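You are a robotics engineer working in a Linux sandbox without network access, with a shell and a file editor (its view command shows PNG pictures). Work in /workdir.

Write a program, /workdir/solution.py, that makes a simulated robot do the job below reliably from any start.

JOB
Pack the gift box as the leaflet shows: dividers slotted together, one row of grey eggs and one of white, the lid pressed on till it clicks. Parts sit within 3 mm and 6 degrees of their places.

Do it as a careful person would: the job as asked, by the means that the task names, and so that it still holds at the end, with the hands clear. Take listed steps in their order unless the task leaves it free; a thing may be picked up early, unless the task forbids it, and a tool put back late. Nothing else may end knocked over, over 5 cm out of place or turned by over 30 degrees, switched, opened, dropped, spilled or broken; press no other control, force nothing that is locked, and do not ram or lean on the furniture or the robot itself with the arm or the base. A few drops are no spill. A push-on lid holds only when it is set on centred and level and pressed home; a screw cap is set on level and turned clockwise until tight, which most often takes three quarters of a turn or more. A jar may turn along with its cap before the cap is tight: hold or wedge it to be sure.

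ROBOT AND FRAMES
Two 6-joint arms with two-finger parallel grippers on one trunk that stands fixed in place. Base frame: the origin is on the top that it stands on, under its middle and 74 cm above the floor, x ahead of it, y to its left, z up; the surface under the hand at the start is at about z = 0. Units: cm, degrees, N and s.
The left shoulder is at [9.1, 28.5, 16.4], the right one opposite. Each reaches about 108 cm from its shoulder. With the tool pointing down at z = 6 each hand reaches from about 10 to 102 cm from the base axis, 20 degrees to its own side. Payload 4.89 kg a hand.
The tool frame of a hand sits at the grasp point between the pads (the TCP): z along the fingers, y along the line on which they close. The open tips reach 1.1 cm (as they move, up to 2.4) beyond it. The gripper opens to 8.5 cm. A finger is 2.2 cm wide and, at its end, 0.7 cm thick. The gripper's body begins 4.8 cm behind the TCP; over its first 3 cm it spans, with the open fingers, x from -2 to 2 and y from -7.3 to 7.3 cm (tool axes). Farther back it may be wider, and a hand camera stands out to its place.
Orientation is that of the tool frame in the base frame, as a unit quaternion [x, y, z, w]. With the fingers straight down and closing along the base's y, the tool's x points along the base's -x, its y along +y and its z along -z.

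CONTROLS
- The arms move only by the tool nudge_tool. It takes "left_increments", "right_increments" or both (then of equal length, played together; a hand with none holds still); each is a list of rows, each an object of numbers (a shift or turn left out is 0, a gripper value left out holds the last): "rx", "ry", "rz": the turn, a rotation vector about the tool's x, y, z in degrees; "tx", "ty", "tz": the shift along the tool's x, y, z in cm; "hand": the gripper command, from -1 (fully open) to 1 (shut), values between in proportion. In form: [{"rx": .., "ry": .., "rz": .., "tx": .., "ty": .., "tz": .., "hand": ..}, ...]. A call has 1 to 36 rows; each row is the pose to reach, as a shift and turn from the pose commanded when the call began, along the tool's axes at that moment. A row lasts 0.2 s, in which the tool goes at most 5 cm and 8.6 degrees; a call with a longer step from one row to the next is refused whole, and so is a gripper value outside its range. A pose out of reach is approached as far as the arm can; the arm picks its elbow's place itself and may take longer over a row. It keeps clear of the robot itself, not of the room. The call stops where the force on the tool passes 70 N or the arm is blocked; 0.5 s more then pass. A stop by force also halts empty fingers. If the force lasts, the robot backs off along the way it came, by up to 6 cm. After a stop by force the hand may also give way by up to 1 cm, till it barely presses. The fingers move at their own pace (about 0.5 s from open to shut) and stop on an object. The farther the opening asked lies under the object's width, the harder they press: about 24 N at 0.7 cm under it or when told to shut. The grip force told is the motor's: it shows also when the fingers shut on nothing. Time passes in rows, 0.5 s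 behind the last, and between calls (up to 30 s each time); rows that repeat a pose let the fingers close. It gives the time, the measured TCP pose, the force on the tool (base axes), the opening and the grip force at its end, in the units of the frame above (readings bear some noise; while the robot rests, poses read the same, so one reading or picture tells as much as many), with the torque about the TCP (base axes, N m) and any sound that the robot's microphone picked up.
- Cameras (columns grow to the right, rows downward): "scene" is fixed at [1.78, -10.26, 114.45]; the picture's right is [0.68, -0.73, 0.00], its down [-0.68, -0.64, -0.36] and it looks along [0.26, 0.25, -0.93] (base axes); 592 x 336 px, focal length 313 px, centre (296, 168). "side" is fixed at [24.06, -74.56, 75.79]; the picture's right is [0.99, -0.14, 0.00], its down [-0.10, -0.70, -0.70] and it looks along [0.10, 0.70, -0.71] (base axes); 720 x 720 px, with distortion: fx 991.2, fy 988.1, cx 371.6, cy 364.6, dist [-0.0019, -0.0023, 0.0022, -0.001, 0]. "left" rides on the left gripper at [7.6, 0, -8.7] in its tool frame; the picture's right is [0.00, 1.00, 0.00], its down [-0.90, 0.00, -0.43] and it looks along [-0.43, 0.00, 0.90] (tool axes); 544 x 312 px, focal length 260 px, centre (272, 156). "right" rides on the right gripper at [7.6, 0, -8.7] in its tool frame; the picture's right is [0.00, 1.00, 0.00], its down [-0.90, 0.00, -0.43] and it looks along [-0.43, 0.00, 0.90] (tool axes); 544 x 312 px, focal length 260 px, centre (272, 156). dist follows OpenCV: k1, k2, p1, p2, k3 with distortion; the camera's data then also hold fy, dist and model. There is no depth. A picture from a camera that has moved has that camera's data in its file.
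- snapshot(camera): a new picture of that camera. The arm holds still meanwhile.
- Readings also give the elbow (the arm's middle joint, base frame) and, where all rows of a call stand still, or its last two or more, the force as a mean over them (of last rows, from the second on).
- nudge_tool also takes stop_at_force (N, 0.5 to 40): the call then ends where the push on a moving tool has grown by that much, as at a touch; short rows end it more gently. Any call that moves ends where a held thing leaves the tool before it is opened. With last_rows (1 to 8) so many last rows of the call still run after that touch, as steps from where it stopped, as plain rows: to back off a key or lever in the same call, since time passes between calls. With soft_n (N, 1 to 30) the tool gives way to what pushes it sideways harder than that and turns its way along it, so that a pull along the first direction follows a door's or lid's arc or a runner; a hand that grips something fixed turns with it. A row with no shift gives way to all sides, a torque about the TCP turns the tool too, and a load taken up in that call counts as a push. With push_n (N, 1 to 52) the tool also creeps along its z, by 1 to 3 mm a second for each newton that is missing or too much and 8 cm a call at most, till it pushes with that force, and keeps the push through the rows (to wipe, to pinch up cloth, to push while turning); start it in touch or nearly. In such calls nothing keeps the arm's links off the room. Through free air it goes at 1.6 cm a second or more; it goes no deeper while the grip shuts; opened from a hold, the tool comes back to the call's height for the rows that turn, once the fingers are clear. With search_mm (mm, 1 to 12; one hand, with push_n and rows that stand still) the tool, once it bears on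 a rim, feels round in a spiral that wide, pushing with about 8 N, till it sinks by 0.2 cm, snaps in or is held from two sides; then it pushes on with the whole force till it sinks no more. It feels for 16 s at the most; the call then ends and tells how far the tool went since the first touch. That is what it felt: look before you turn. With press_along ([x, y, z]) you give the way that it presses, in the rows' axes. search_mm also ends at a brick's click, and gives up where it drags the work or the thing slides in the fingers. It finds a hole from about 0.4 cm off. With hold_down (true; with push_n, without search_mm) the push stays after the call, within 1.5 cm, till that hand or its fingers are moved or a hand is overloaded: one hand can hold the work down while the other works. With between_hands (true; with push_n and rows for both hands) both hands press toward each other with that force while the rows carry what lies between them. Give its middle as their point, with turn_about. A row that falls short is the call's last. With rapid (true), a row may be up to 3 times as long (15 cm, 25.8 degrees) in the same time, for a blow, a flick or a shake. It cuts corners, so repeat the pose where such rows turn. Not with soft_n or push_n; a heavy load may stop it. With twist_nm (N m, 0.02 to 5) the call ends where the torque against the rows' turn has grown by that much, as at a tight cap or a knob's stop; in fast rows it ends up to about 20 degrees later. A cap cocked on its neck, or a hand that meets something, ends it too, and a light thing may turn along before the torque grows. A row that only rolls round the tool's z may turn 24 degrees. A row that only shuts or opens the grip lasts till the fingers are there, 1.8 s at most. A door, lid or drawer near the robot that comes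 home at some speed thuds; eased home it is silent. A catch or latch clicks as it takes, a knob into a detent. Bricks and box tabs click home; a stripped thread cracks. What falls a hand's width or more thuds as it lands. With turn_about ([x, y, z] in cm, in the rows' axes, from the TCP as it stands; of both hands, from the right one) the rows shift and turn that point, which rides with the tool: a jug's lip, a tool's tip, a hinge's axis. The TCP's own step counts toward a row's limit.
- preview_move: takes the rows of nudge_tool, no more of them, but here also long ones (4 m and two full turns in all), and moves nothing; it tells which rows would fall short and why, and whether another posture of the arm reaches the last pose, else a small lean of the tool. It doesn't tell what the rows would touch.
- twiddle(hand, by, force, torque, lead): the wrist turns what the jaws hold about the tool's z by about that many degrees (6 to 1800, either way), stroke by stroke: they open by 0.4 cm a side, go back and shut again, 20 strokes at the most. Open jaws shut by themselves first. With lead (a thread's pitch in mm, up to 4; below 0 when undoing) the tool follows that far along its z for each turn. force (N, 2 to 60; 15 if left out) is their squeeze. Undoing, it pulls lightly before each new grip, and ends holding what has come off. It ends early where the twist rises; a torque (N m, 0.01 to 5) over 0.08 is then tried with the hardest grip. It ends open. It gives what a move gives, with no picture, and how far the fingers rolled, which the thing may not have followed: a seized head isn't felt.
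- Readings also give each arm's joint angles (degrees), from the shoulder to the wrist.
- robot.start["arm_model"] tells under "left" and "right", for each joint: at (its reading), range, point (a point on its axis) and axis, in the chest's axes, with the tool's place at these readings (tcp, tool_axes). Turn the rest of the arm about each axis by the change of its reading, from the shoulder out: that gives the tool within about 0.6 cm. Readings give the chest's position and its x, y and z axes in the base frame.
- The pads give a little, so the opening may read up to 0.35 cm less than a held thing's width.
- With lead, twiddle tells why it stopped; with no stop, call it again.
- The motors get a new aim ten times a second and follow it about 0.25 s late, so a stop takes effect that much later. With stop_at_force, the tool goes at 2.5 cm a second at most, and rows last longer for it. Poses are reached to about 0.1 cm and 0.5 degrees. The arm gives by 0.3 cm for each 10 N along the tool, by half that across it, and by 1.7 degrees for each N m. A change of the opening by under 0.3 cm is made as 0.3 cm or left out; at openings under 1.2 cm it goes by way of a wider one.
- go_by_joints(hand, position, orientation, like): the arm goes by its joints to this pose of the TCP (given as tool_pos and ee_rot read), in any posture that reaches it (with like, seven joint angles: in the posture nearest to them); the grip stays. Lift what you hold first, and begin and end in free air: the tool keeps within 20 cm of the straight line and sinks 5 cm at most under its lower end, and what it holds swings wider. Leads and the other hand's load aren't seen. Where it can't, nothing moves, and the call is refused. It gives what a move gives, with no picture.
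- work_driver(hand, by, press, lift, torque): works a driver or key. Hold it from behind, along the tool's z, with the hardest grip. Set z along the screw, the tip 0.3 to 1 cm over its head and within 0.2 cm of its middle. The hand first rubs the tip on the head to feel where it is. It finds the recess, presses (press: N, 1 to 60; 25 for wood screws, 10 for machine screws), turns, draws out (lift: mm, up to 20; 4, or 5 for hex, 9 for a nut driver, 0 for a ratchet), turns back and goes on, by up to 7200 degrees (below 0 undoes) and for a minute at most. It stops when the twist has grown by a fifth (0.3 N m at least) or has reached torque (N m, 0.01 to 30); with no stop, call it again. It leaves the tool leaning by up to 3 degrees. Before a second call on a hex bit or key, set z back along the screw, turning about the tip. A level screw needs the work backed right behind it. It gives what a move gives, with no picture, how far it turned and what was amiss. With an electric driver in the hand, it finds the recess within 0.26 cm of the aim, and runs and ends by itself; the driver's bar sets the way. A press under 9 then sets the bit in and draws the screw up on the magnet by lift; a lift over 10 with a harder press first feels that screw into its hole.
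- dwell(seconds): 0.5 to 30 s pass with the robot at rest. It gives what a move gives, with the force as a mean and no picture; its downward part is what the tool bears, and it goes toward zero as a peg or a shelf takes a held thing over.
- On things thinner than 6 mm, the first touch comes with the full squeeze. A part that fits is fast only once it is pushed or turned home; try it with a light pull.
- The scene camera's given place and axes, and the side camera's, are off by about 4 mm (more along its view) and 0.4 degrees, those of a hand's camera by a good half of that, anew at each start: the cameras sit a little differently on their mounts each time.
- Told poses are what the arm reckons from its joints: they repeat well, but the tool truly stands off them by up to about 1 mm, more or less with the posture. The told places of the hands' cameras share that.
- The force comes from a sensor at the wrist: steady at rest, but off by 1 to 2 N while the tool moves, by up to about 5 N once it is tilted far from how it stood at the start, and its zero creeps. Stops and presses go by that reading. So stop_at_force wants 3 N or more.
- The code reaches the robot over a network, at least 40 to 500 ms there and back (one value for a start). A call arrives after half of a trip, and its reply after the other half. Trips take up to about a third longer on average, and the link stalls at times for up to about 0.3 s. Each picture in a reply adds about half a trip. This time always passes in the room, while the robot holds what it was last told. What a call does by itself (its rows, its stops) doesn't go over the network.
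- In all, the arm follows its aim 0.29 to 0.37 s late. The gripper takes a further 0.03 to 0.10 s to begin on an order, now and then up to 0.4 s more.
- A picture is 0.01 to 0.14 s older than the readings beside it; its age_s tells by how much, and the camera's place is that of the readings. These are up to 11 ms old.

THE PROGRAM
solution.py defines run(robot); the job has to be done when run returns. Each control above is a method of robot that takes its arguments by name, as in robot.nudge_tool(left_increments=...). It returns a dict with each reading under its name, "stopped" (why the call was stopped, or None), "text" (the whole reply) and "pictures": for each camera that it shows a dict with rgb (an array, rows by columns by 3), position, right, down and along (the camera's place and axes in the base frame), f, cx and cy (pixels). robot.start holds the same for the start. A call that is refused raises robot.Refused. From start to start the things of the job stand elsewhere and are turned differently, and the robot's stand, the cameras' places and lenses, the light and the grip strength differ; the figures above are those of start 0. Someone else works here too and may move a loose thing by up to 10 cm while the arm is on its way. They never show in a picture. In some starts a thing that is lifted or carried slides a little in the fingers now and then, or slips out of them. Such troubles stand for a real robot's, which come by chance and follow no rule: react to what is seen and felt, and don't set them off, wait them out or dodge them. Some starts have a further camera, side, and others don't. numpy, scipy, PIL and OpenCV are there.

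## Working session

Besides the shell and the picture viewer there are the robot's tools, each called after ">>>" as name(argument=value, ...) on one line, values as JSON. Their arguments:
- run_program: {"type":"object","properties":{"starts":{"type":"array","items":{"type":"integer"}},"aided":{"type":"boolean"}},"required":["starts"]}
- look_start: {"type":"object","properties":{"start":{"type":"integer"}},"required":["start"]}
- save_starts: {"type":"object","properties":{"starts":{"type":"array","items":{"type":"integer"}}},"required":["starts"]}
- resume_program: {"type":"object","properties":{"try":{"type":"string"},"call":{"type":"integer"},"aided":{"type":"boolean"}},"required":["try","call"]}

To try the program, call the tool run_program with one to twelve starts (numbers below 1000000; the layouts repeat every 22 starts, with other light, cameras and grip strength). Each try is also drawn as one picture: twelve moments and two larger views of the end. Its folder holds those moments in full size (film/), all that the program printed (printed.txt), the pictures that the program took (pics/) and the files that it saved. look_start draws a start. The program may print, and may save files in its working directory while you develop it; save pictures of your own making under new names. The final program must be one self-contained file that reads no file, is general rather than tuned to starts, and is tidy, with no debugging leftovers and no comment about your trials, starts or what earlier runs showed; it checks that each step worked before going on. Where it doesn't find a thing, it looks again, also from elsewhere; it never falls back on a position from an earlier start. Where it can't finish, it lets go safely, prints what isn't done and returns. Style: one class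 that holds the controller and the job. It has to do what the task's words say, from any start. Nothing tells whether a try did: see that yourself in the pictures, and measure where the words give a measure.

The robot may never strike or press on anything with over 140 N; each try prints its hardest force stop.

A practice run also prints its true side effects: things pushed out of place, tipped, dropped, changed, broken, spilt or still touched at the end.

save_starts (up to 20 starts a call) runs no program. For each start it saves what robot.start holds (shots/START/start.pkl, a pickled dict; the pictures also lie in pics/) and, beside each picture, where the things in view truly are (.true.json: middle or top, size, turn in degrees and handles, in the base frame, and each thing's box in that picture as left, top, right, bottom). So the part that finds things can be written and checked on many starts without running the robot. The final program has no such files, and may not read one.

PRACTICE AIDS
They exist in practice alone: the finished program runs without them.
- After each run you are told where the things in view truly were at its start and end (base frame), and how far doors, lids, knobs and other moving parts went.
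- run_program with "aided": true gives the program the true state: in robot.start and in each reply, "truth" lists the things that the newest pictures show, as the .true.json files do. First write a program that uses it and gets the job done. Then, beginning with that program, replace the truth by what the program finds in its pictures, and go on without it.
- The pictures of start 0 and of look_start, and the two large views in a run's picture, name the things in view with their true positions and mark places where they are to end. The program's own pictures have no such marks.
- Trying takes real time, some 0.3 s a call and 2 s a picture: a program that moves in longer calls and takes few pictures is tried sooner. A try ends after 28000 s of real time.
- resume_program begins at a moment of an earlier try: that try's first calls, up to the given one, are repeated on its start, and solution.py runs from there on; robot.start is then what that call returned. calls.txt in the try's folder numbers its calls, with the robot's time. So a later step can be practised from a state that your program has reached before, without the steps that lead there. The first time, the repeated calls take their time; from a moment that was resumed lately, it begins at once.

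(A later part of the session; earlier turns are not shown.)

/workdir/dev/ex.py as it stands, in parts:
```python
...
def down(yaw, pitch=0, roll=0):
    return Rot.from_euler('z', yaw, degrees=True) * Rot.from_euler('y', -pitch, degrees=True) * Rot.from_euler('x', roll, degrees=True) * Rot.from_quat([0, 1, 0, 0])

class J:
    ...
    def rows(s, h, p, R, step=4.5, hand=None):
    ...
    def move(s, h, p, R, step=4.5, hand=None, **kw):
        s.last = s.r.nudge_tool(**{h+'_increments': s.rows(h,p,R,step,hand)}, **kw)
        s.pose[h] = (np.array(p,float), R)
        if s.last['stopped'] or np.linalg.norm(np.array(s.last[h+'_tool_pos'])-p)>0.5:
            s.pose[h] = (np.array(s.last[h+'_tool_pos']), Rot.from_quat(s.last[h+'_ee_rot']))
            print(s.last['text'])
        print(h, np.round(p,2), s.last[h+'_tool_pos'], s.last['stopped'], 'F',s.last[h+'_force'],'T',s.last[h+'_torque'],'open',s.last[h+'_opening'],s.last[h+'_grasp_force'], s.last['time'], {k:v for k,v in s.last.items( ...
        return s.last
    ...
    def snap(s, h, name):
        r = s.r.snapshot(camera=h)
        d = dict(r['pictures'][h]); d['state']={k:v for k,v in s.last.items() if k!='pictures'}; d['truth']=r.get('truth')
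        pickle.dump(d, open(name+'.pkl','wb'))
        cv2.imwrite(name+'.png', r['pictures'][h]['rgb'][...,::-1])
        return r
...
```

View /workdir/dev/m1.png

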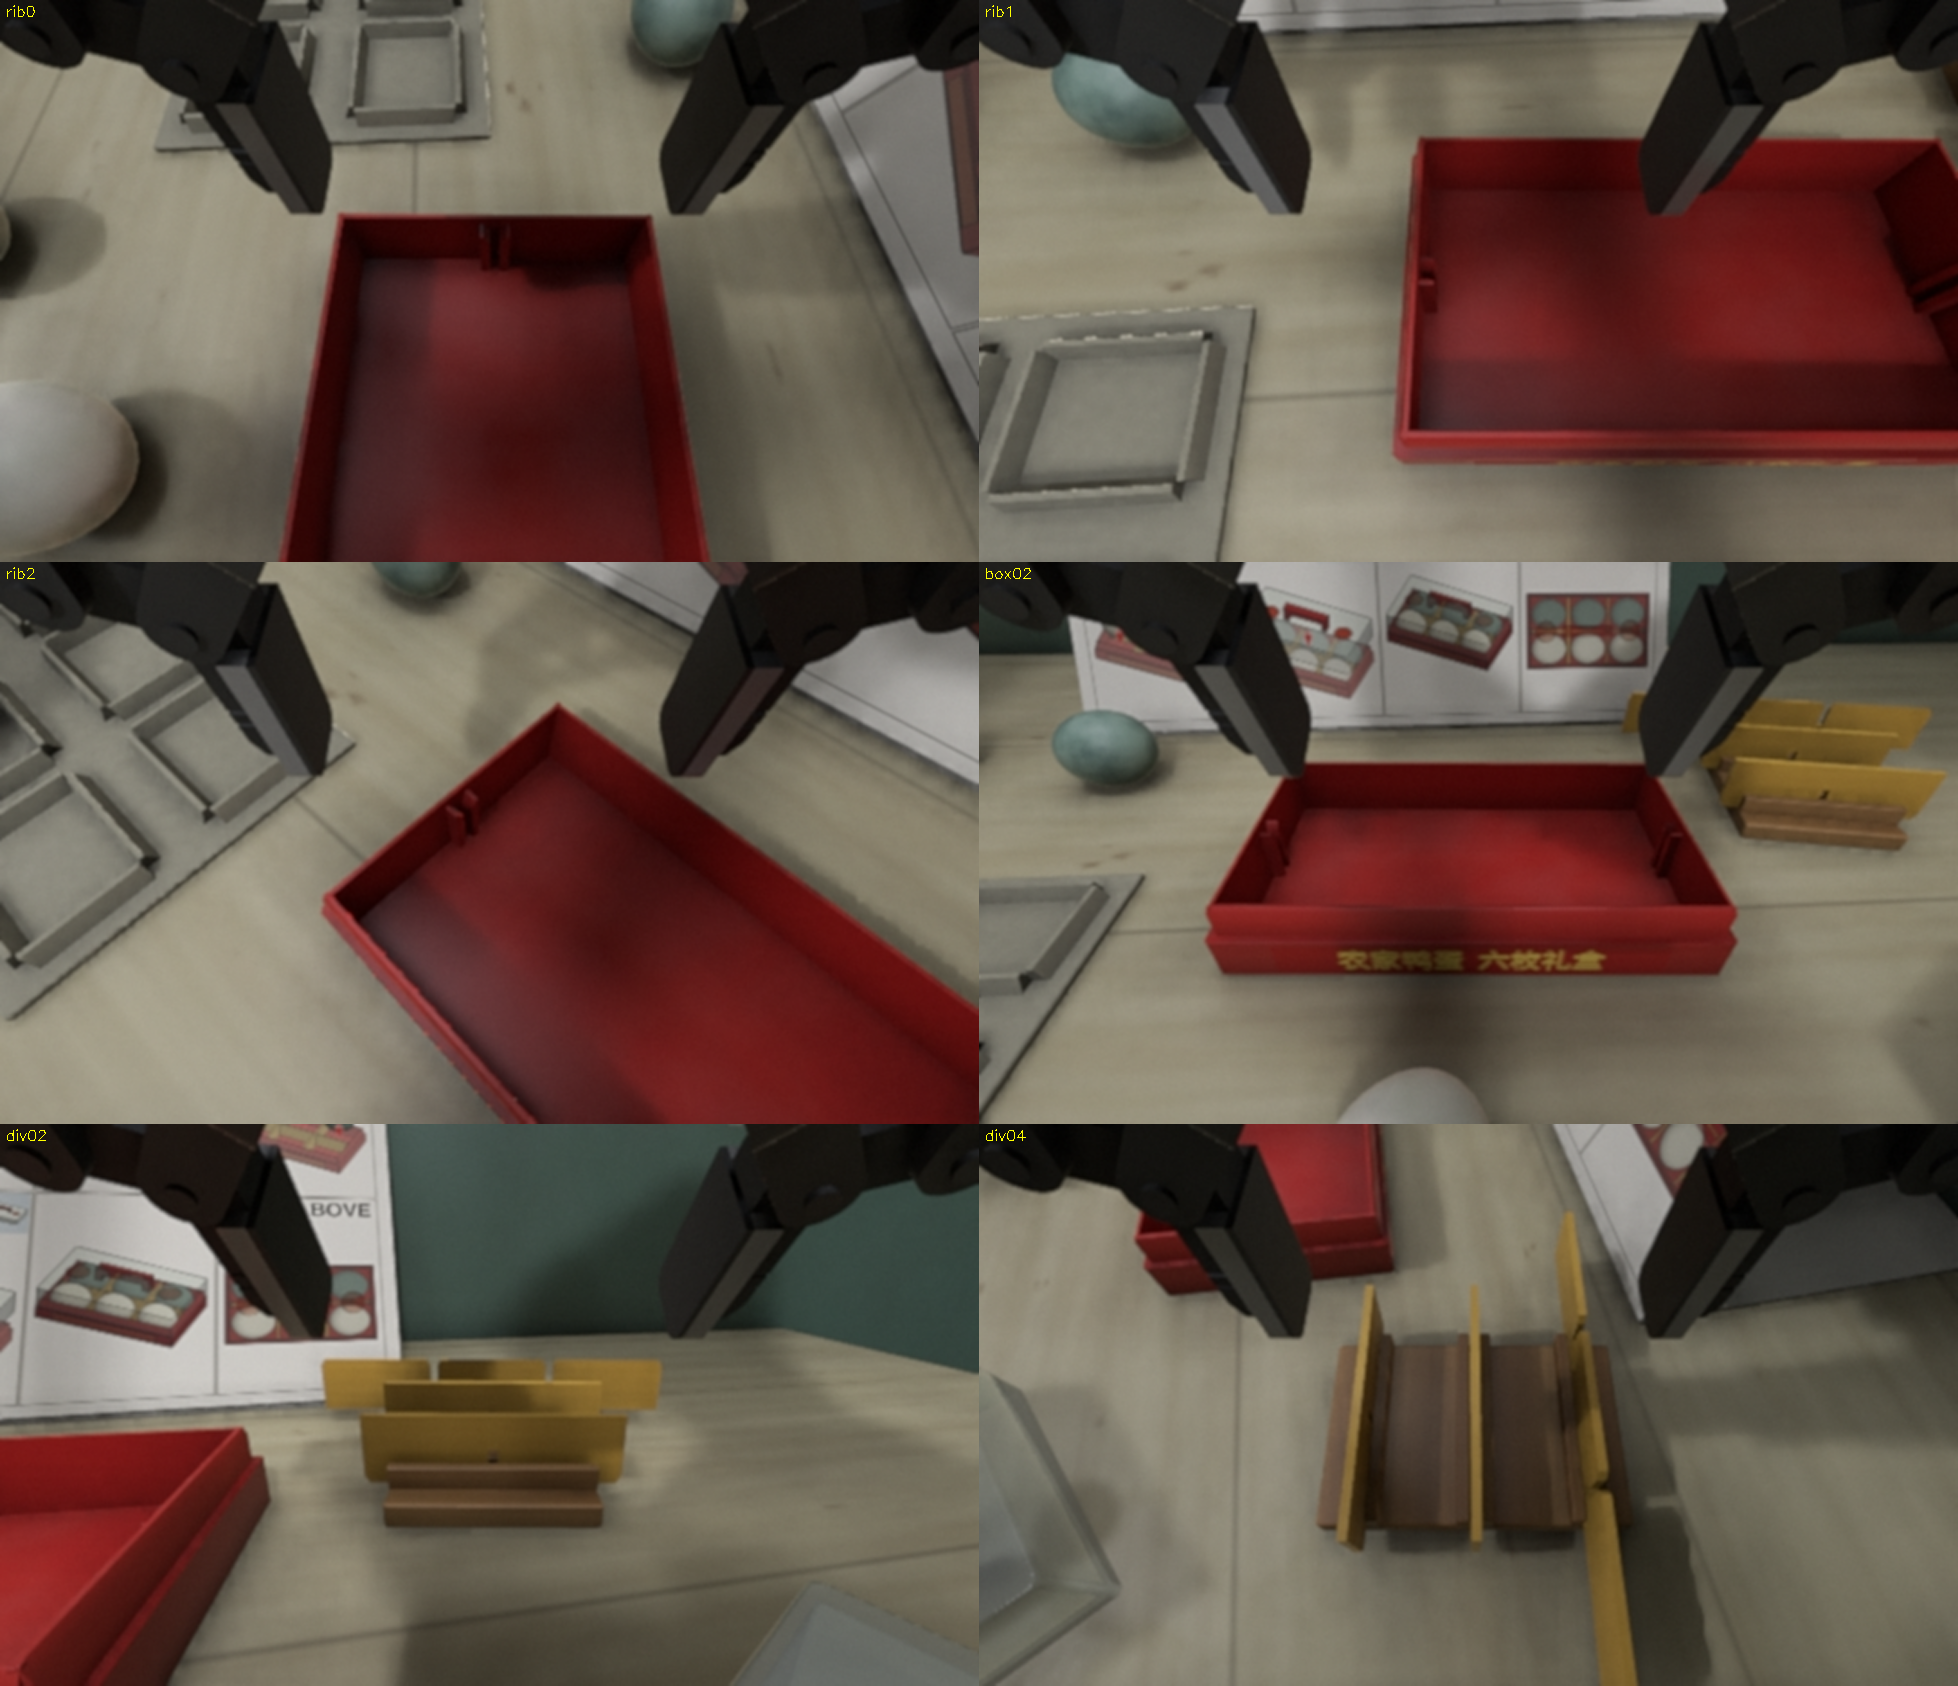

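View /workdir/dev/m2.png

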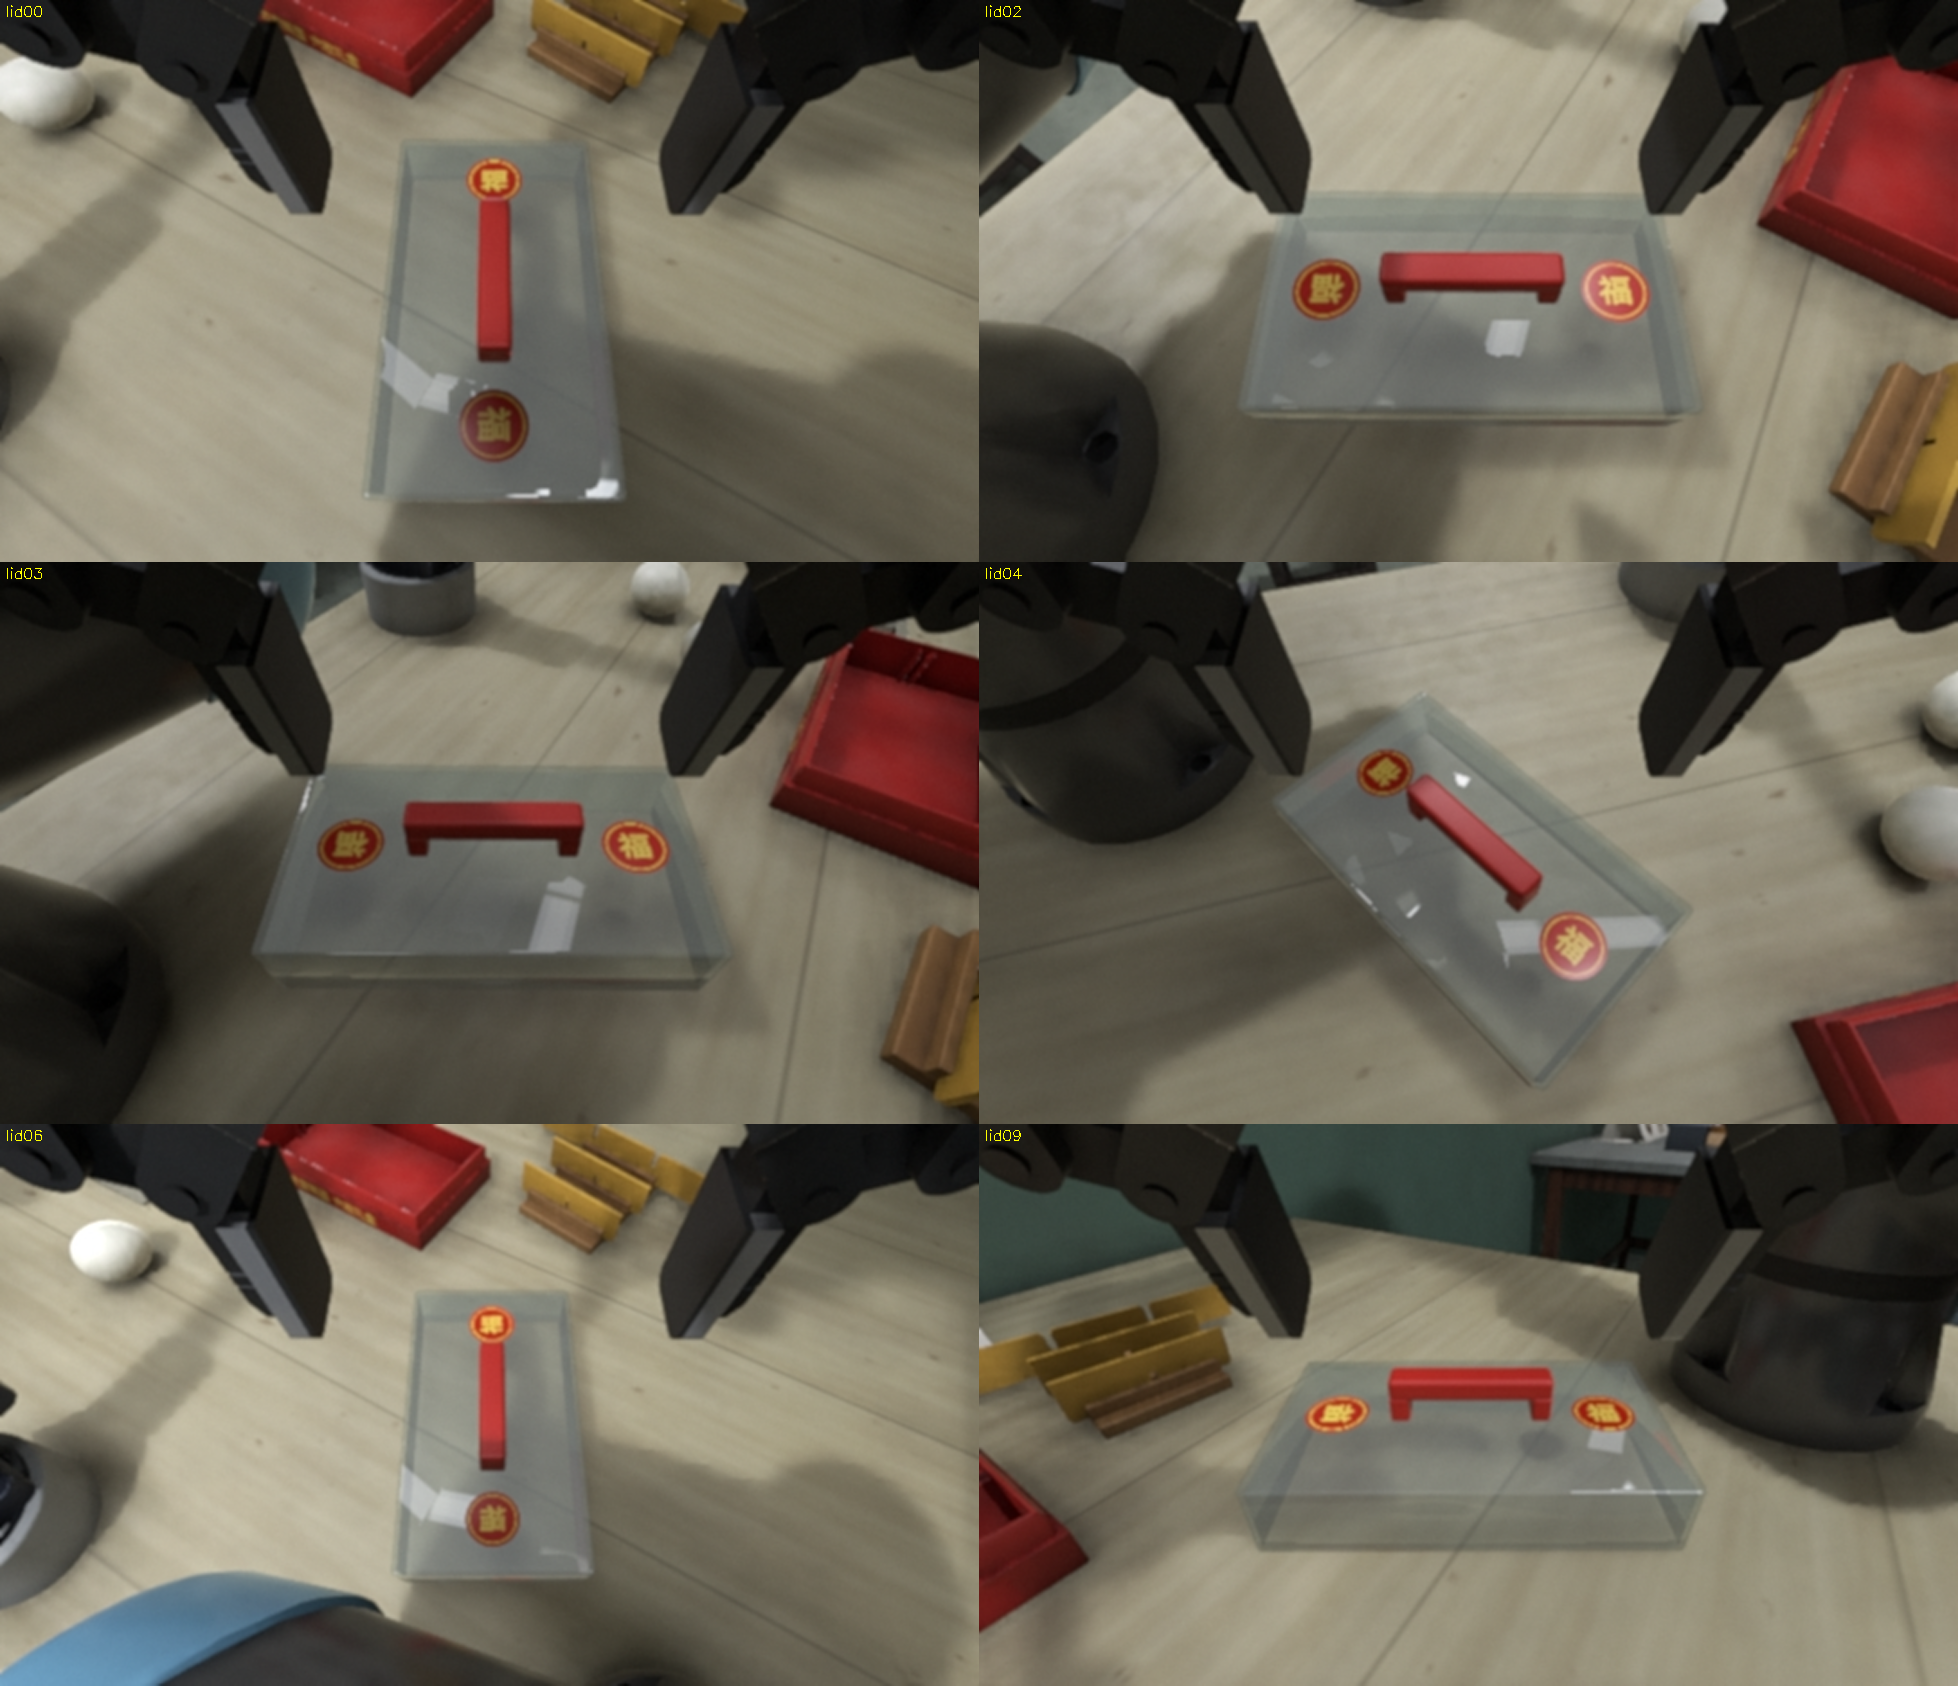

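```bash
cd /workdir; cat > dev/vis.py <<'E'
import numpy as np, cv2, pickle
from scipy.spatial.transform import Rotation as Rot
from scipy.optimize import least_squares
from scipy.ndimage import map_coordinates
def load(f):
    p=pickle.load(open(f,'rb'))
    p['R0']=np.array([p['right'],p['down'],p['along']]).T
    u,_,v=np.linalg.svd(p['R0']); p['R0']=u@v
    p['im']=p['rgb'].astype(np.float32)
    return p
def cam(p,d):
    return np.array(p['position'])+p['R0']@d[:3], p['R0']@Rot.from_rotvec(np.radians(d[3:6])).as_matrix()
def proj(p,d,P):
    c,R=cam(p,d); q=(P-c)@R
    return q[...,:2]/q[...,2:]*p['f']+[p['cx']-.5,p['cy']-.5]
def Rz(a):
    a=np.radians(a); return np.array([[np.cos(a),-np.sin(a),0],[np.sin(a),np.cos(a),0],[0,0,1]])
def hits(c,P,lo,hi):
    d=P-c; d=np.where(np.abs(d)<1e-9,1e-9,d)
    a=(lo-c)/d; b=(hi-c)/d
    return np.minimum(a,b).max(1)<np.maximum(a,b).min(1)
def outline(c,blocks,step=0.4):
    """samples in object frame: returns (block idx, unit coords s in [0,1]^3, edge axis)"""
    out=[]
    for k,(lo,hi) in enumerate(blocks):
        face=[[c[a]<lo[a],c[a]>hi[a]] for a in range(3)]
        for a in range(3):
            b1,b2=[i for i in range(3) if i!=a]
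            for i in (0,1):
                for j in (0,1):
                    if face[b1][i]!=face[b2][j]:
                        n=max(1,int((hi[a]-lo[a]-0.3)/step))
                        t=(0.15+(np.arange(n)+.5)/n*(hi[a]-lo[a]-0.3))/(hi[a]-lo[a])
                        s=np.zeros((n,3)); s[:,a]=t; s[:,b1]=i; s[:,b2]=j
                        P=lo+s*(hi-lo); e=np.eye(3)[a]
                        N=np.cross(P-c,e); N/=np.linalg.norm(N,axis=1,keepdims=True)
                        N*=np.sign(((P-(lo+hi)/2)*N).sum(1,keepdims=True))
                        ok=np.ones(n,bool)
                        for m,(l2,h2) in enumerate(blocks):
                            if m!=k: ok&=~hits(c,P+N*0.01,l2,h2)
                        for q in np.where(ok)[0]: out.append((k,*s[q],a,*N[q]))
    return np.array(out)
def sample(im,uv):
    return cv2.remap(im,uv[...,0].astype(np.float32),uv[...,1].astype(np.float32),cv2.INTER_CUBIC,borderMode=cv2.BORDER_CONSTANT,borderValue=(np.nan,)*3)
E
cat > dev/fitbox.py <<'E'
import sys,glob; sys.path.insert(0,'/workdir/dev')
from vis import *
run=sys.argv[1]; pose0=np.array(eval(sys.argv[2]),float)
ps=[load(f) for f in sorted(glob.glob(run+'/box*.pkl'))+sorted(glob.glob(run+'/rib*.pkl'))]
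def blocks(g):
    Lb,Wb,Hb,Lu,Wu,Hu=g
    return [(np.array([-Lb/2,-Wb/2,0]),np.array([Lb/2,Wb/2,Hb])),(np.array([-Lu/2,-Wu/2,Hb]),np.array([Lu/2,Wu/2,Hu]))]
x=np.r_[pose0,np.zeros(6),[19.8,11.3,2.0,19.3,10.8,3.4],0]
def world(x,S):
    B=np.array(blocks(x[9:15])); k=S[:,0].astype(int)
    return (B[k,0]+S[:,1:4]*(B[k,1]-B[k,0]))@Rz(x[2]).T+[x[0],x[1],0]
mode=sys.argv[3] if len(sys.argv)>3 else 'G'
for rng in (10,5,3,2.5):
    obs=[]
    for p in ps:
        c,_=cam(p,x[3:9]); co=Rz(x[2]).T@(c-[x[0],x[1],0])
        S=outline(co,blocks(x[9:15])); P=world(x,S)
        uv=proj(p,x[3:9],P); t=proj(p,x[3:9],P+0.01*np.eye(3)[S[:,4].astype(int)]@Rz(x[2]).T)-uv
        n=t[:,::-1]*[1,-1]; n/=np.linalg.norm(n,axis=1,keepdims=True)
        n*=np.sign(((proj(p,x[3:9],P+0.01*S[:,5:8]@Rz(x[2]).T)-uv)*n).sum(1,keepdims=True))
        s=np.arange(-rng-3,rng+3.01,0.25)
        pr=sample(p['im'],uv[:,None]+n[:,None]*s[None,:,None])
        red=(pr[...,0]-pr[...,1])/(pr[...,0]+pr[...,1]+10)
        f=pr[...,1] if mode=='G' else pr[...,1]*1.08-pr[...,0]
        gr=f[:,16:-8]-f[:,8:-16]
        ok=(red[:,:-24]>0.25)&(red[:,24:]<0.15)&(pr[:,24:,1]>55)
        gr=np.nan_to_num(gr); g2=np.where(ok,gr,0); i=g2.argmax(1); r=np.arange(len(i))
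        good=(g2[r,i]>8)&(i>0)&(i<gr.shape[1]-1)
        i=np.clip(i,1,gr.shape[1]-2)
        good&=(gr[r,i]>=gr[r,i-1])&(gr[r,i]>=gr[r,i+1])
        sub=0.5*(gr[r,i-1]-gr[r,i+1])/(gr[r,i-1]-2*gr[r,i]+gr[r,i+1]-1e-9)
        off=s[12+i]+0.25*sub
        obs.append((p,S[good],(uv+n*off[:,None])[good],n[good],len(S)))
    def res(x,split=False):
        r=[((proj(p,x[3:9],world(x,S))-uv)*n).sum(1)+x[15] for p,S,uv,n,_ in obs]
        return r if split else np.concatenate(r)
    x=least_squares(res,x,loss='cauchy',f_scale=rng/6).x
    print(np.round(x,3), np.median(np.abs(res(x))))
for (p,S,uv,n,N),r in zip(obs,res(x,True)):
    def r1(y):
        z=x.copy(); z[:3]=y; return ((proj(p,z[3:9],world(z,S))-uv)*n).sum(1)+z[15]
    y=least_squares(r1,x[:3],loss='cauchy',f_scale=.4).x
    print(len(r),N,round(np.median(np.abs(r)),2),np.round(y-x[:3],3),round(np.median(np.abs(r1(y))),2))
E
python3 dev/fitbox.py runs/004_start2 "[39,-0.1,87]" G; python3 dev/fitbox.py runs/004_start2 "[39,-0.1,87]" R | head -4;  python3 dev/fitbox.py runs/003_start0 "[30.4,0.1,103]" G
```

```text
[ 3.9087e+01 -1.2200e-01  8.6878e+01  1.5100e-01  1.7800e-01  2.0800e-01
 -1.5100e-01 -1.4500e-01 -2.3000e-02  1.9743e+01  1.1226e+01  1.9970e+00
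  1.8859e+01  1.0446e+01  3.3060e+00 -4.3700e-01] 0.3280484276749719
[ 3.9086e+01 -1.2400e-01  8.6921e+01  1.7300e-01  2.0000e-01  1.5600e-01
 -1.3800e-01 -1.9300e-01 -7.4000e-02  1.9814e+01  1.1302e+01  2.0160e+00
  1.8861e+01  1.0424e+01  3.4090e+00 -8.0000e-01] 0.28557059031838716
[ 3.9085e+01 -1.2600e-01  8.6887e+01  1.6900e-01  2.1400e-01  1.4100e-01
 -1.2000e-01 -1.8900e-01 -4.7000e-02  1.9831e+01  1.1326e+01  2.0170e+00
  1.8874e+01  1.0432e+01  3.4300e+00 -8.8200e-01] 0.2614059980654678
[ 3.9084e+01 -1.2600e-01  8.6889e+01  1.7000e-01  2.1000e-01  1.3900e-01
 -1.1800e-01 -1.8900e-01 -5.4000e-02  1.9848e+01  1.1344e+01  1.9980e+00
  1.8885e+01  1.0444e+01  3.4260e+00 -9.2200e-01] 0.2548408469453488
143 156 0.22 [ 0.023  0.022 -0.028] 0.16
115 156 0.21 [-0.003 -0.022 -0.059] 0.14
140 158 0.23 [ 0.012 -0.003  0.03 ] 0.21
128 158 0.31 [-0.02   0.025 -0.072] 0.14
128 152 0.26 [-0.006 -0.015 -0.079] 0.2
148 156 0.15 [-0.009 -0.001  0.013] 0.14
132 157 0.5 [ 0.065 -0.026  0.293] 0.24
123 146 0.24 [0.004 0.001 0.062] 0.21
90 146 0.58 [ 0.048 -0.032  0.094] 0.2
152 157 0.23 [-0.023  0.006  0.084] 0.15
125 152 0.36 [-0.007  0.042 -0.017] 0.26
145 156 0.2 [-0.021  0.002  0.036] 0.14
110 157 0.31 [ 0.048 -0.007 -0.15 ] 0.22
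125 150 0.23 [ 0.009 -0.005  0.102] 0.24
145 158 0.23 [ 0.028  0.003 -0.137] 0.15
73 142 0.26 [-0.002  0.016  0.061] 0.19
93 159 0.17 [ 0.002  0.003 -0.024] 0.18
78 148 0.21 [0.008 0.    0.033] 0.18
[ 3.9070e+01 -1.2100e-01  8.6849e+01  1.7600e-01  2.4300e-01  2.0400e-01
  2.9000e-02 -1.9600e-01 -6.7000e-02  1.9685e+01  1.1146e+01  2.0330e+00
  1.8968e+01  1.0496e+01  3.2980e+00  2.4000e-02] 0.2598760831595688
[ 3.9073e+01 -1.2400e-01  8.6877e+01  1.8100e-01  2.4000e-01  2.0000e-01
[ 3.0460e+01  1.4200e-01  1.0236e+02  8.4000e-02 -2.4200e-01  5.6300e-01
  1.7900e-01 -3.7600e-01  6.7000e-01  1.8636e+01  1.1344e+01  2.3000e-02
  1.8856e+01  1.0448e+01  2.7870e+00 -8.8900e-01] 0.19137010623586248
[ 3.04600e+01  1.50000e-01  1.02271e+02  9.40000e-02  1.29400e+00
 -2.61700e+00  2.72000e-01 -4.19000e-01  7.42000e-01  2.24980e+01
  1.04310e+01  2.18630e+01  1.89580e+01  1.05260e+01  6.28900e+00
 -1.41000e+00] 0.18521771560562184Traceback (most recent call last):
  File "/workdir/dev/fitbox.py", line 17, in <module>
    S=outline(co,blocks(x[9:15])); P=world(x,S)
                                     ~~~~~^^^^^
  File "/workdir/dev/fitbox.py", line 10, in world
    B=np.array(blocks(x[9:15])); k=S[:,0].astype(int)
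                                   ~^^^^^
IndexError: too many indices for array: array is 1-dimensional, but 2 were indexed
```

```bash
cd /workdir; python3 dev/fitbox.py runs/004_start2 "[39,-0.1,87]" R | sed -n 10,13p; cat > dev/crop.py <<'E'
import sys,cv2,numpy as np
# crop.py out scale  file x y w h [file x y w h ...]  (coordinates in the 180-degree rotated picture)
out=sys.argv[1]; sc=float(sys.argv[2]); a=sys.argv[3:]
ims=[]
for i in range(0,len(a),5):
    im=cv2.imread(a[i])[::-1,::-1]; x,y,w,h=map(int,a[i+1:i+5])
    c=im[y:y+h,x:x+w].astype(np.float32); c=np.clip(c*255/np.percentile(c,99.5),0,255).astype(np.uint8)
    ims.append(cv2.resize(c,None,fx=sc,fy=sc,interpolation=cv2.INTER_CUBIC))
h=max(i.shape[0] for i in ims)
cv2.imwrite(out,np.hstack([cv2.copyMakeBorder(i,0,h-i.shape[0],0,6,0) for i in ims]))
E
python3 dev/crop.py dev/m1.png 7 runs/004_start2/box02.png 115 130 70 110 runs/003_start0/box2.png 250 65 60 60 runs/003_start0/box1.png 80 110 80 130;  python3 dev/crop.py dev/m2.png 6 runs/003_start0/div1.png 130 85 280 150
```

```text
[ 3.9071e+01 -1.2600e-01  8.6869e+01  1.9000e-01  2.3500e-01  1.8600e-01
  1.2000e-02 -2.2500e-01 -1.0400e-01  1.9723e+01  1.1205e+01  2.0880e+00
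  1.8989e+01  1.0504e+01  3.3250e+00 -2.0300e-01] 0.21804482804144387
144 154 0.26 [0.028 0.025 0.002] 0.18
```

View /workdir/dev/m1.png

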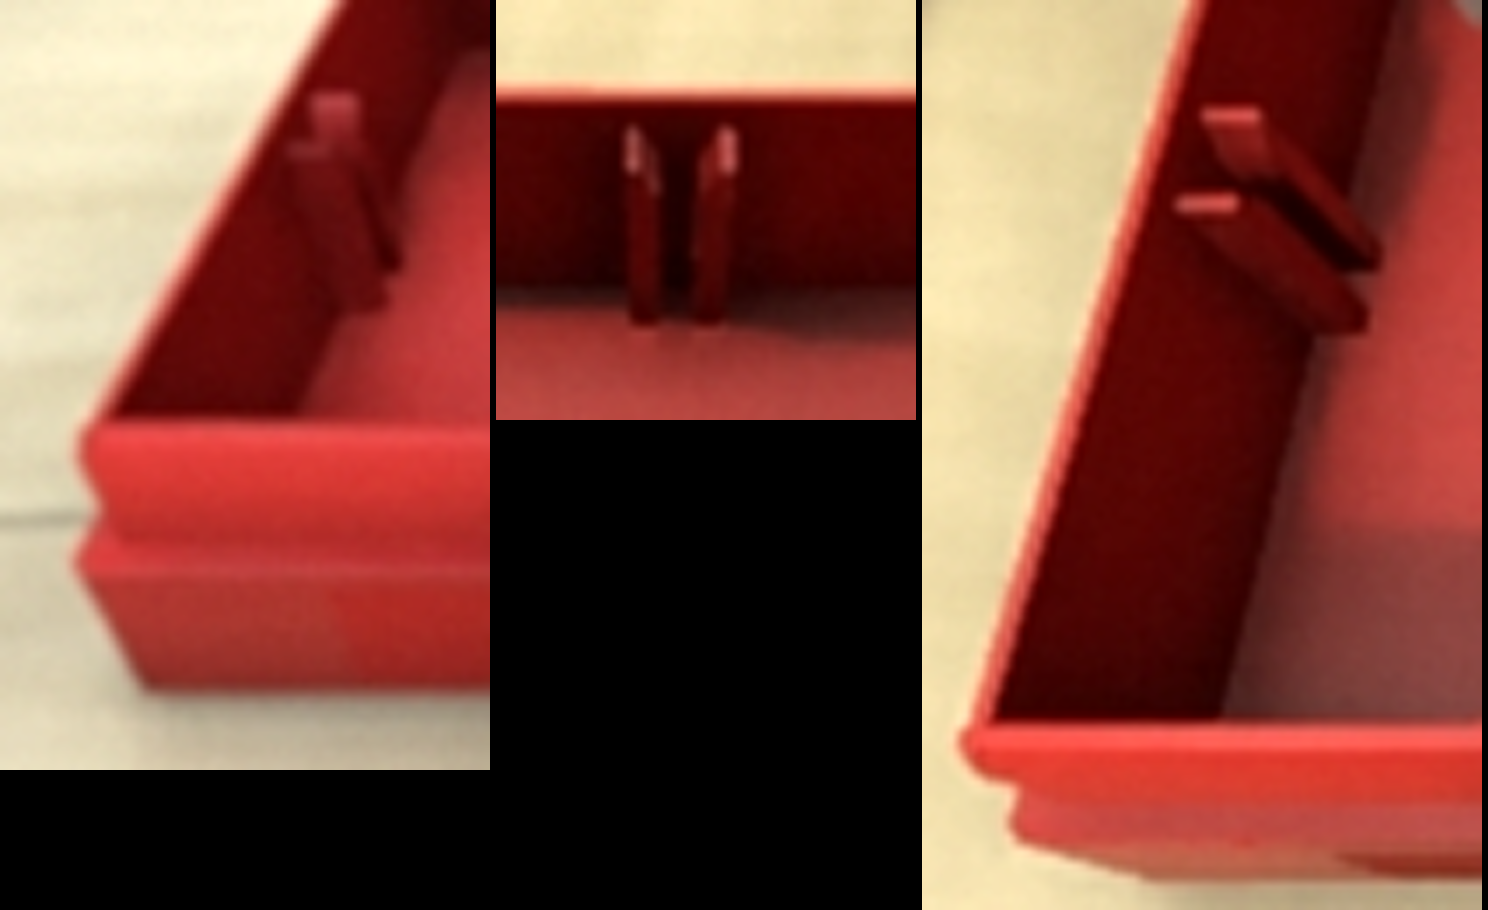

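View /workdir/dev/m2.png

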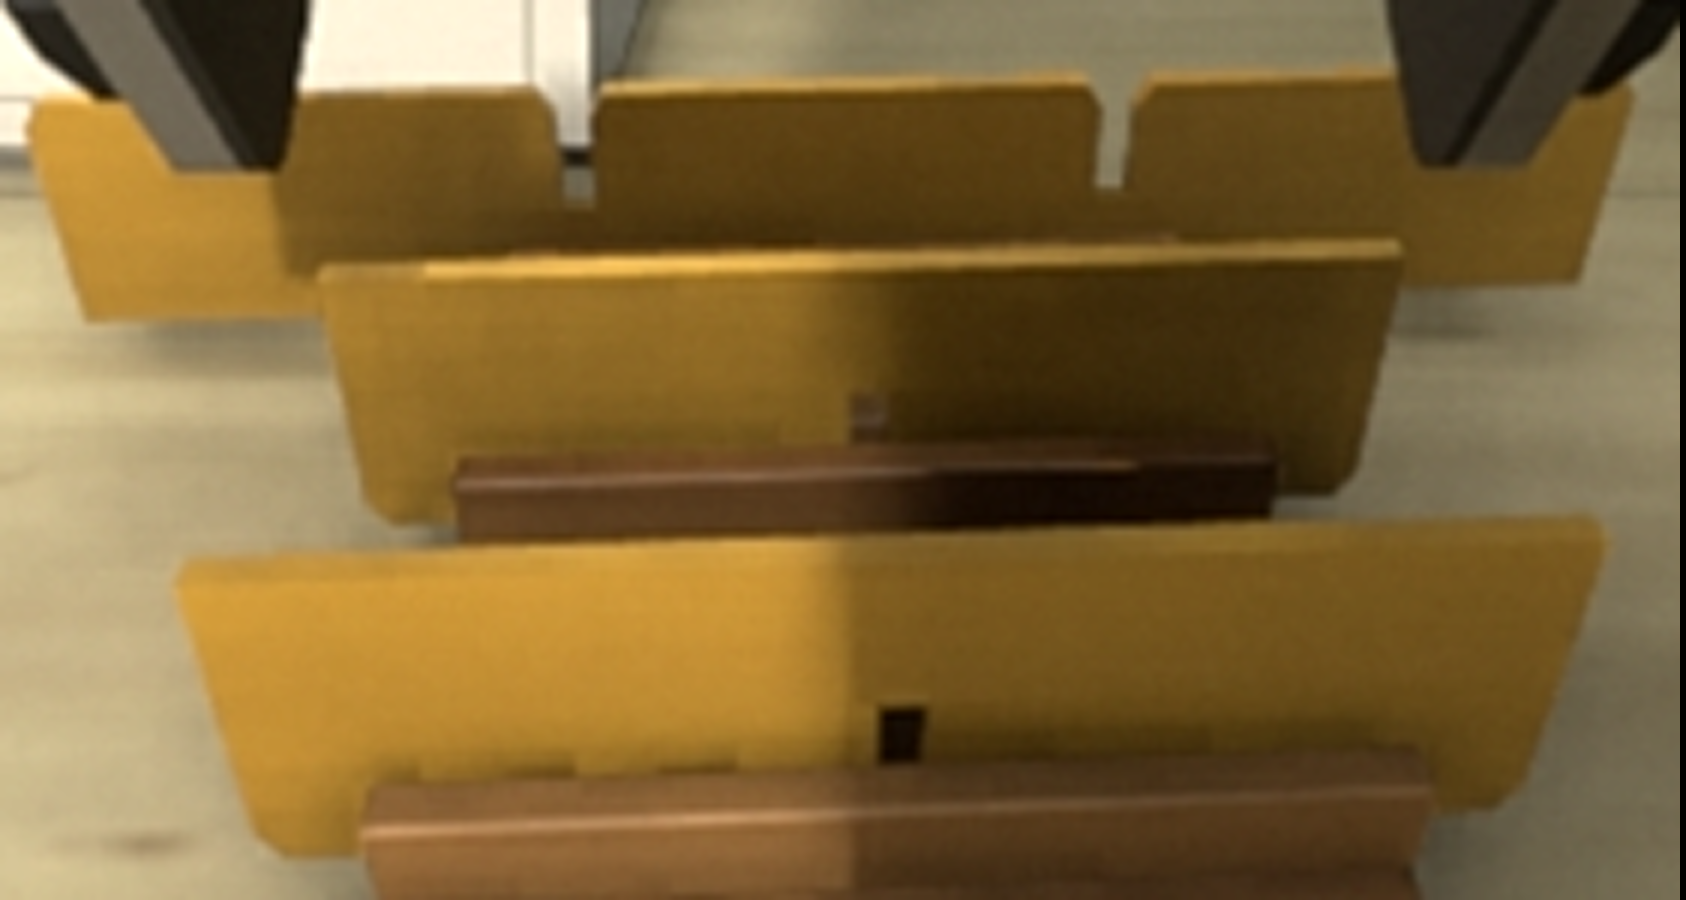

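```bash
cd /workdir; cat > dev/kin.py <<'E'
import numpy as np
from scipy.spatial.transform import Rotation as Rot
BASE={'left':np.array([6,42,16.4]),'right':np.array([6,-42,16.4])}
SIDE={'left':-1,'right':1}
Z=np.array([0,0,1.])
def ik(h,p,R):
    """returns dict of points or None"""
    B=BASE[h]; s=SIDE[h]; zt=R[:,2]
    W=p-24.2*zt; d=np.hypot(*(W-B)[:2])
    if d<13.5: return None
    a=np.arctan2(W[1]-B[1],W[0]-B[0])-s*np.arcsin(13.4/d)
    er=np.array([np.cos(a),np.sin(a),0]); el=np.array([-er[1],er[0],0])
    u=np.cross(zt,el); u/=np.linalg.norm(u)
    w2=W-10*u; r=(w2-B)@er; z=w2[2]-B[2]; D=np.hypot(r,z)
    c=(D*D-42.5**2-39.2**2)/(2*42.5*39.2)
    if abs(c)>1: return None
    j4=np.arccos(c); j2=np.arctan2(r,z)-np.arctan2(39.2*np.sin(j4),42.5+39.2*np.cos(j4))
    E=B+42.5*(np.sin(j2)*er+np.cos(j2)*Z)
    j7=np.degrees(np.arctan2(np.cross(u,-R[:,0])@(-zt),u@(-R[:,0])))
    return dict(B=B,a=np.degrees(a),er=er,el=el*s,j2=np.degrees(j2),j4=np.degrees(j4),j7=j7,E=E,w2=w2,W=W,u=u,p=p,R=R)
def caps(k):
    B,el,E,w2,W,u,p,R=[k[n] for n in 'B el E w2 W u p R'.split()]
    zt=R[:,2]; w1=w2-12.7*el
    return {
     'base':(B-16.4*Z,B+2*Z,6.5),
     'shoulder':(B,B+15*el,6),
     'upper':(B+13.8*el,E+13.8*el,5),
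     'elbow':(E+14*el,E+2*el,5.5),
     'fore':(E+.7*el,w1,3.8),
     'w1':(w1,w2,4),
     'w2':(w2-2*u,W,4),
     'w3':(W-2*zt,p-10*zt,4),
     'jaws':(p-6*zt-4.5*R[:,1],p-6*zt+4.5*R[:,1],2.8),
     'tips':(p-4.2*R[:,1],p+4.2*R[:,1],1.3),
     'cam':(p+R@[4,0,-11],p+R@[8,0,-10],2.5)}
def segd(a,b,c,d):
    t=np.linspace(0,1,41)[:,None]; P=a+t*(b-a); v=d-c
    s=np.clip((P-c)@v/(v@v+1e-9),0,1)[:,None]
    return np.linalg.norm(P-c-s*v,axis=1).min()
E
cat > solution.py <<'E'
import sys,re,time; sys.path.insert(0,'/workdir/dev')
from ex import *
def run(robot):
    j = J(robot); rng=np.random.default_rng(0); log=[]
    def probe(h,p1,R1,p2,R2,n=30):
        p0,R0=j.pose[h]; rows=[]; poses=[]
        w=(R1.inv()*R2).as_rotvec()
        for t in np.linspace(0,1,n):
            p=np.array(p1)+t*(np.array(p2)-np.array(p1)); R=R1*Rot.from_rotvec(w*t); poses.append((p,R.as_matrix()))
            rows.append(dict(zip(('tx','ty','tz','rx','ry','rz'),map(float,np.r_[R0.inv().apply(p-p0),(R0.inv()*R).as_rotvec(degrees=True)]))))
        t0=time.time()
        try: txt=robot.preview_move(**{h+'_increments':rows})['text']
        except robot.Refused as e: txt='REFUSED '+str(e)
        o='left' if h=='right' else 'right'
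        log.append(dict(h=h,poses=poses,text=txt,other=(j.pose[o][0],j.pose[o][1].as_matrix())))
        print(h,np.round(p2,1),txt[:260],round(time.time()-t0,1))
    j.move('left',[45,50,30],down(0)); j.move('right',[45,-28,25],down(0))
    h='right'
    for z in (4,12,22):
        for yaw in (0,45,90,150,-45,-90,-150):
            probe(h,[42,-28.6,z],down(yaw),[13,-28.6,z],down(yaw))
    for i in range(40):
        z=rng.uniform(3,14); R=down(rng.uniform(-150,150),rng.uniform(-35,35),rng.uniform(-15,15))
        probe(h,[45,-42+rng.uniform(-5,15),z],R,[10,-42,z],R,36)
    for i in range(30):
        z=rng.uniform(3,35); R=down(rng.uniform(-60,170))
        probe(h,[32,rng.uniform(-10,10),z],R,[-8,rng.uniform(-18,18),z],R,36)
    for i in range(30):
        z=rng.uniform(3,20); R=down(rng.uniform(-60,170))
        probe(h,[35,rng.uniform(-10,10),z],R,[rng.uniform(0,50),rng.uniform(35,50),z],R,36)
    pickle.dump(log,open('probe.pkl','wb'))
    j.move('left',[40,25,30],down(-40,45)); j.move('left',[35,20,30],down(-120,45)); j.snap('left','post0')
    j.move('left',[35,20,30],down(-150,70)); j.snap('left','post1')
E
```

```text
(no output)
```

>>> run_program(starts=[2])

```text
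start 2: the program ran to its end; ended at 17 s after 128 calls; force stops 0; side effects: none; picture: runs/005_start2/film.png
truly, at the start (base frame, cm): gift box middle [39.0, -0.1, 1.7], turned 87.0 degrees; long divider middle [50.4, -20.6, 2.4], turned -101.0 degrees; short divider middle [42.1, -19.0, 2.4], turned -101.0 degrees; short divider middle [46.2, -19.8, 2.4], turned -101.0 degrees; grey duck egg middle [28.0, 28.0, 2.7], turned 28.0 degrees; grey duck egg middle [50.1, 33.3, 2.3], turned -168.0 degrees; grey duck egg middle [48.8, 21.1, 2.3], turned 85.0 degrees; white duck egg middle [25.9, 2.3, 2.3], turned -21.0 degrees; white duck egg middle [34.3, 44.3, 2.3], turned 149.0 degrees; white duck egg middle [18.8, 10.7, 2.3], turned -26.0 degrees; clear lid middle [20.9, -23.4, 3.1], turned 30.0 degrees; leaflet middle [64.4, 5.3, 13.3], turned -90.0 degrees; divider stand middle [46.2, -19.8, 1.0], turned -101.0 degrees; egg flat middle [32.2, 27.0, 0.6], turned -90.0 degrees
truly, at the end (base frame, cm): gift box middle [39.0, -0.1, 1.7], turned 87.0 degrees; long divider middle [50.4, -20.6, 2.4], turned -101.0 degrees; short divider middle [42.1, -19.0, 2.4], turned -101.0 degrees; short divider middle [46.2, -19.8, 2.4], turned -101.0 degrees; grey duck egg middle [28.0, 28.0, 2.7], turned 28.0 degrees; grey duck egg middle [50.1, 33.3, 2.3], turned -168.0 degrees; grey duck egg middle [48.8, 21.1, 2.3], turned 85.0 degrees; white duck egg middle [25.9, 2.3, 2.3], turned -21.0 degrees; white duck egg middle [34.3, 44.3, 2.3], turned 149.0 degrees; white duck egg middle [18.8, 10.7, 2.3], turned -26.0 degrees; clear lid middle [20.9, -23.4, 3.1], turned 30.0 degrees; divider stand middle [46.2, -19.8, 1.0], turned -101.0 degrees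; egg flat middle [32.2, 27.0, 0.6], turned -90.0 degrees; leaflet middle [64.4, 5.3, 13.3], turned -90.0 degrees
 15, 16, 17, 18, 19, 20, 21, 22, 23, 24, 25, 26, 27, 28, 29, 30, 31, 32, 33, 34, 35, 36 (row 14: the arm would meet the other arm; short by 0.5 cm and 0.0 degrees; no clear posture reaches the last pose from here) 0.5
right [ 5.5 44.4 12.1] right hand would fall short: row 16, 17, 18, 19, 20, 21, 22, 23, 24, 25, 26, 27, 28, 29, 30, 31, 32, 33, 34, 35, 36 (row 16: the arm would meet the other arm; short by 1.1 cm and 0.0 degrees; no clear posture reaches the last pose from here) 0.5
right [29.3 46.  10. ] every row is in reach 0.1
right [11.5 45.4 11.8] right hand would fall short: row 18, 19, 20, 21, 22, 23, 24, 25, 26, 27, 28, 29, 30, 31, 32, 33, 34, 35, 36 (row 18: the arm would meet the other arm; short by 1.1 cm and 0.0 degrees; no clear posture reaches the last pose from here) 0.4
right [33.6 43.  14.8] every row is in reach 0.1
right [12.9 37.3 17.3] right hand would fall short: row 19, 20, 21, 22, 23, 24, 25, 26, 27, 28, 29, 30, 31, 32, 33, 34, 35, 36 (row 19: the arm would meet the other arm; short by 0.4 cm and 0.0 degrees; no clear posture reaches the last pose from here) 0.4
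right [18.4 43.6 15.1] right hand would fall short: row 23, 24, 25, 26, 27, 28, 29, 30, 31, 32, 33, 34, 35, 36 (row 23: the arm would meet the other arm; short by 0.8 cm and 0.0 degrees; no clear posture reaches the last pose from here) 0.3
right [ 8.2 48.2 12.6] right hand would fall short: row 17, 18, 19, 20, 21, 22, 23, 24, 25, 26, 27, 28, 29, 30, 31, 32, 33, 34, 35, 36 (row 17: the arm would meet the other arm; short by 0.3 cm and 0.0 degrees; no clear posture reaches the last pose from here) 0.5
right [31.8 46.8 18.2] right hand would fall short: row 34, 35, 36 (row 34: joint 3 at its end (1 is at the shoulder); short by 1.2 cm and 0.0 degrees; no clear posture reaches the last pose from here; it does with the tool turned by [30.0, -2.0, 0.0] degrees about the base axes) 0.1
right [25.3 47.2 13.3] right hand would fall short: row 23, 24, 25, 26, 27, 28, 29, 30, 31, 32, 33, 34, 35, 36 (row 23: the arm would meet the other arm; short by 1.4 cm and 0.0 degrees; no clear posture reaches the last pose from here; it does with the tool turned by [26.0, 15.0, 0 0.4
left [40 25 30] [39.94, 24.96, 30.01] None F [1.9, -0.1, 0.5] T [0.04, 0.2, -0.07] open 8.52 0.0 12.2 {}
left [35 20 30] [35.02, 20.03, 30.0] None F [1.2, -1.5, 0.2] T [0.16, 0.06, -0.17] open 8.52 0.1 14.9 {}
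left [35 20 30] [35.01, 19.99, 30.02] None F [0.7, -1.7, -1.2] T [-0.04, 0.08, -0.28] open 8.52 0.1 16.8 {}
```

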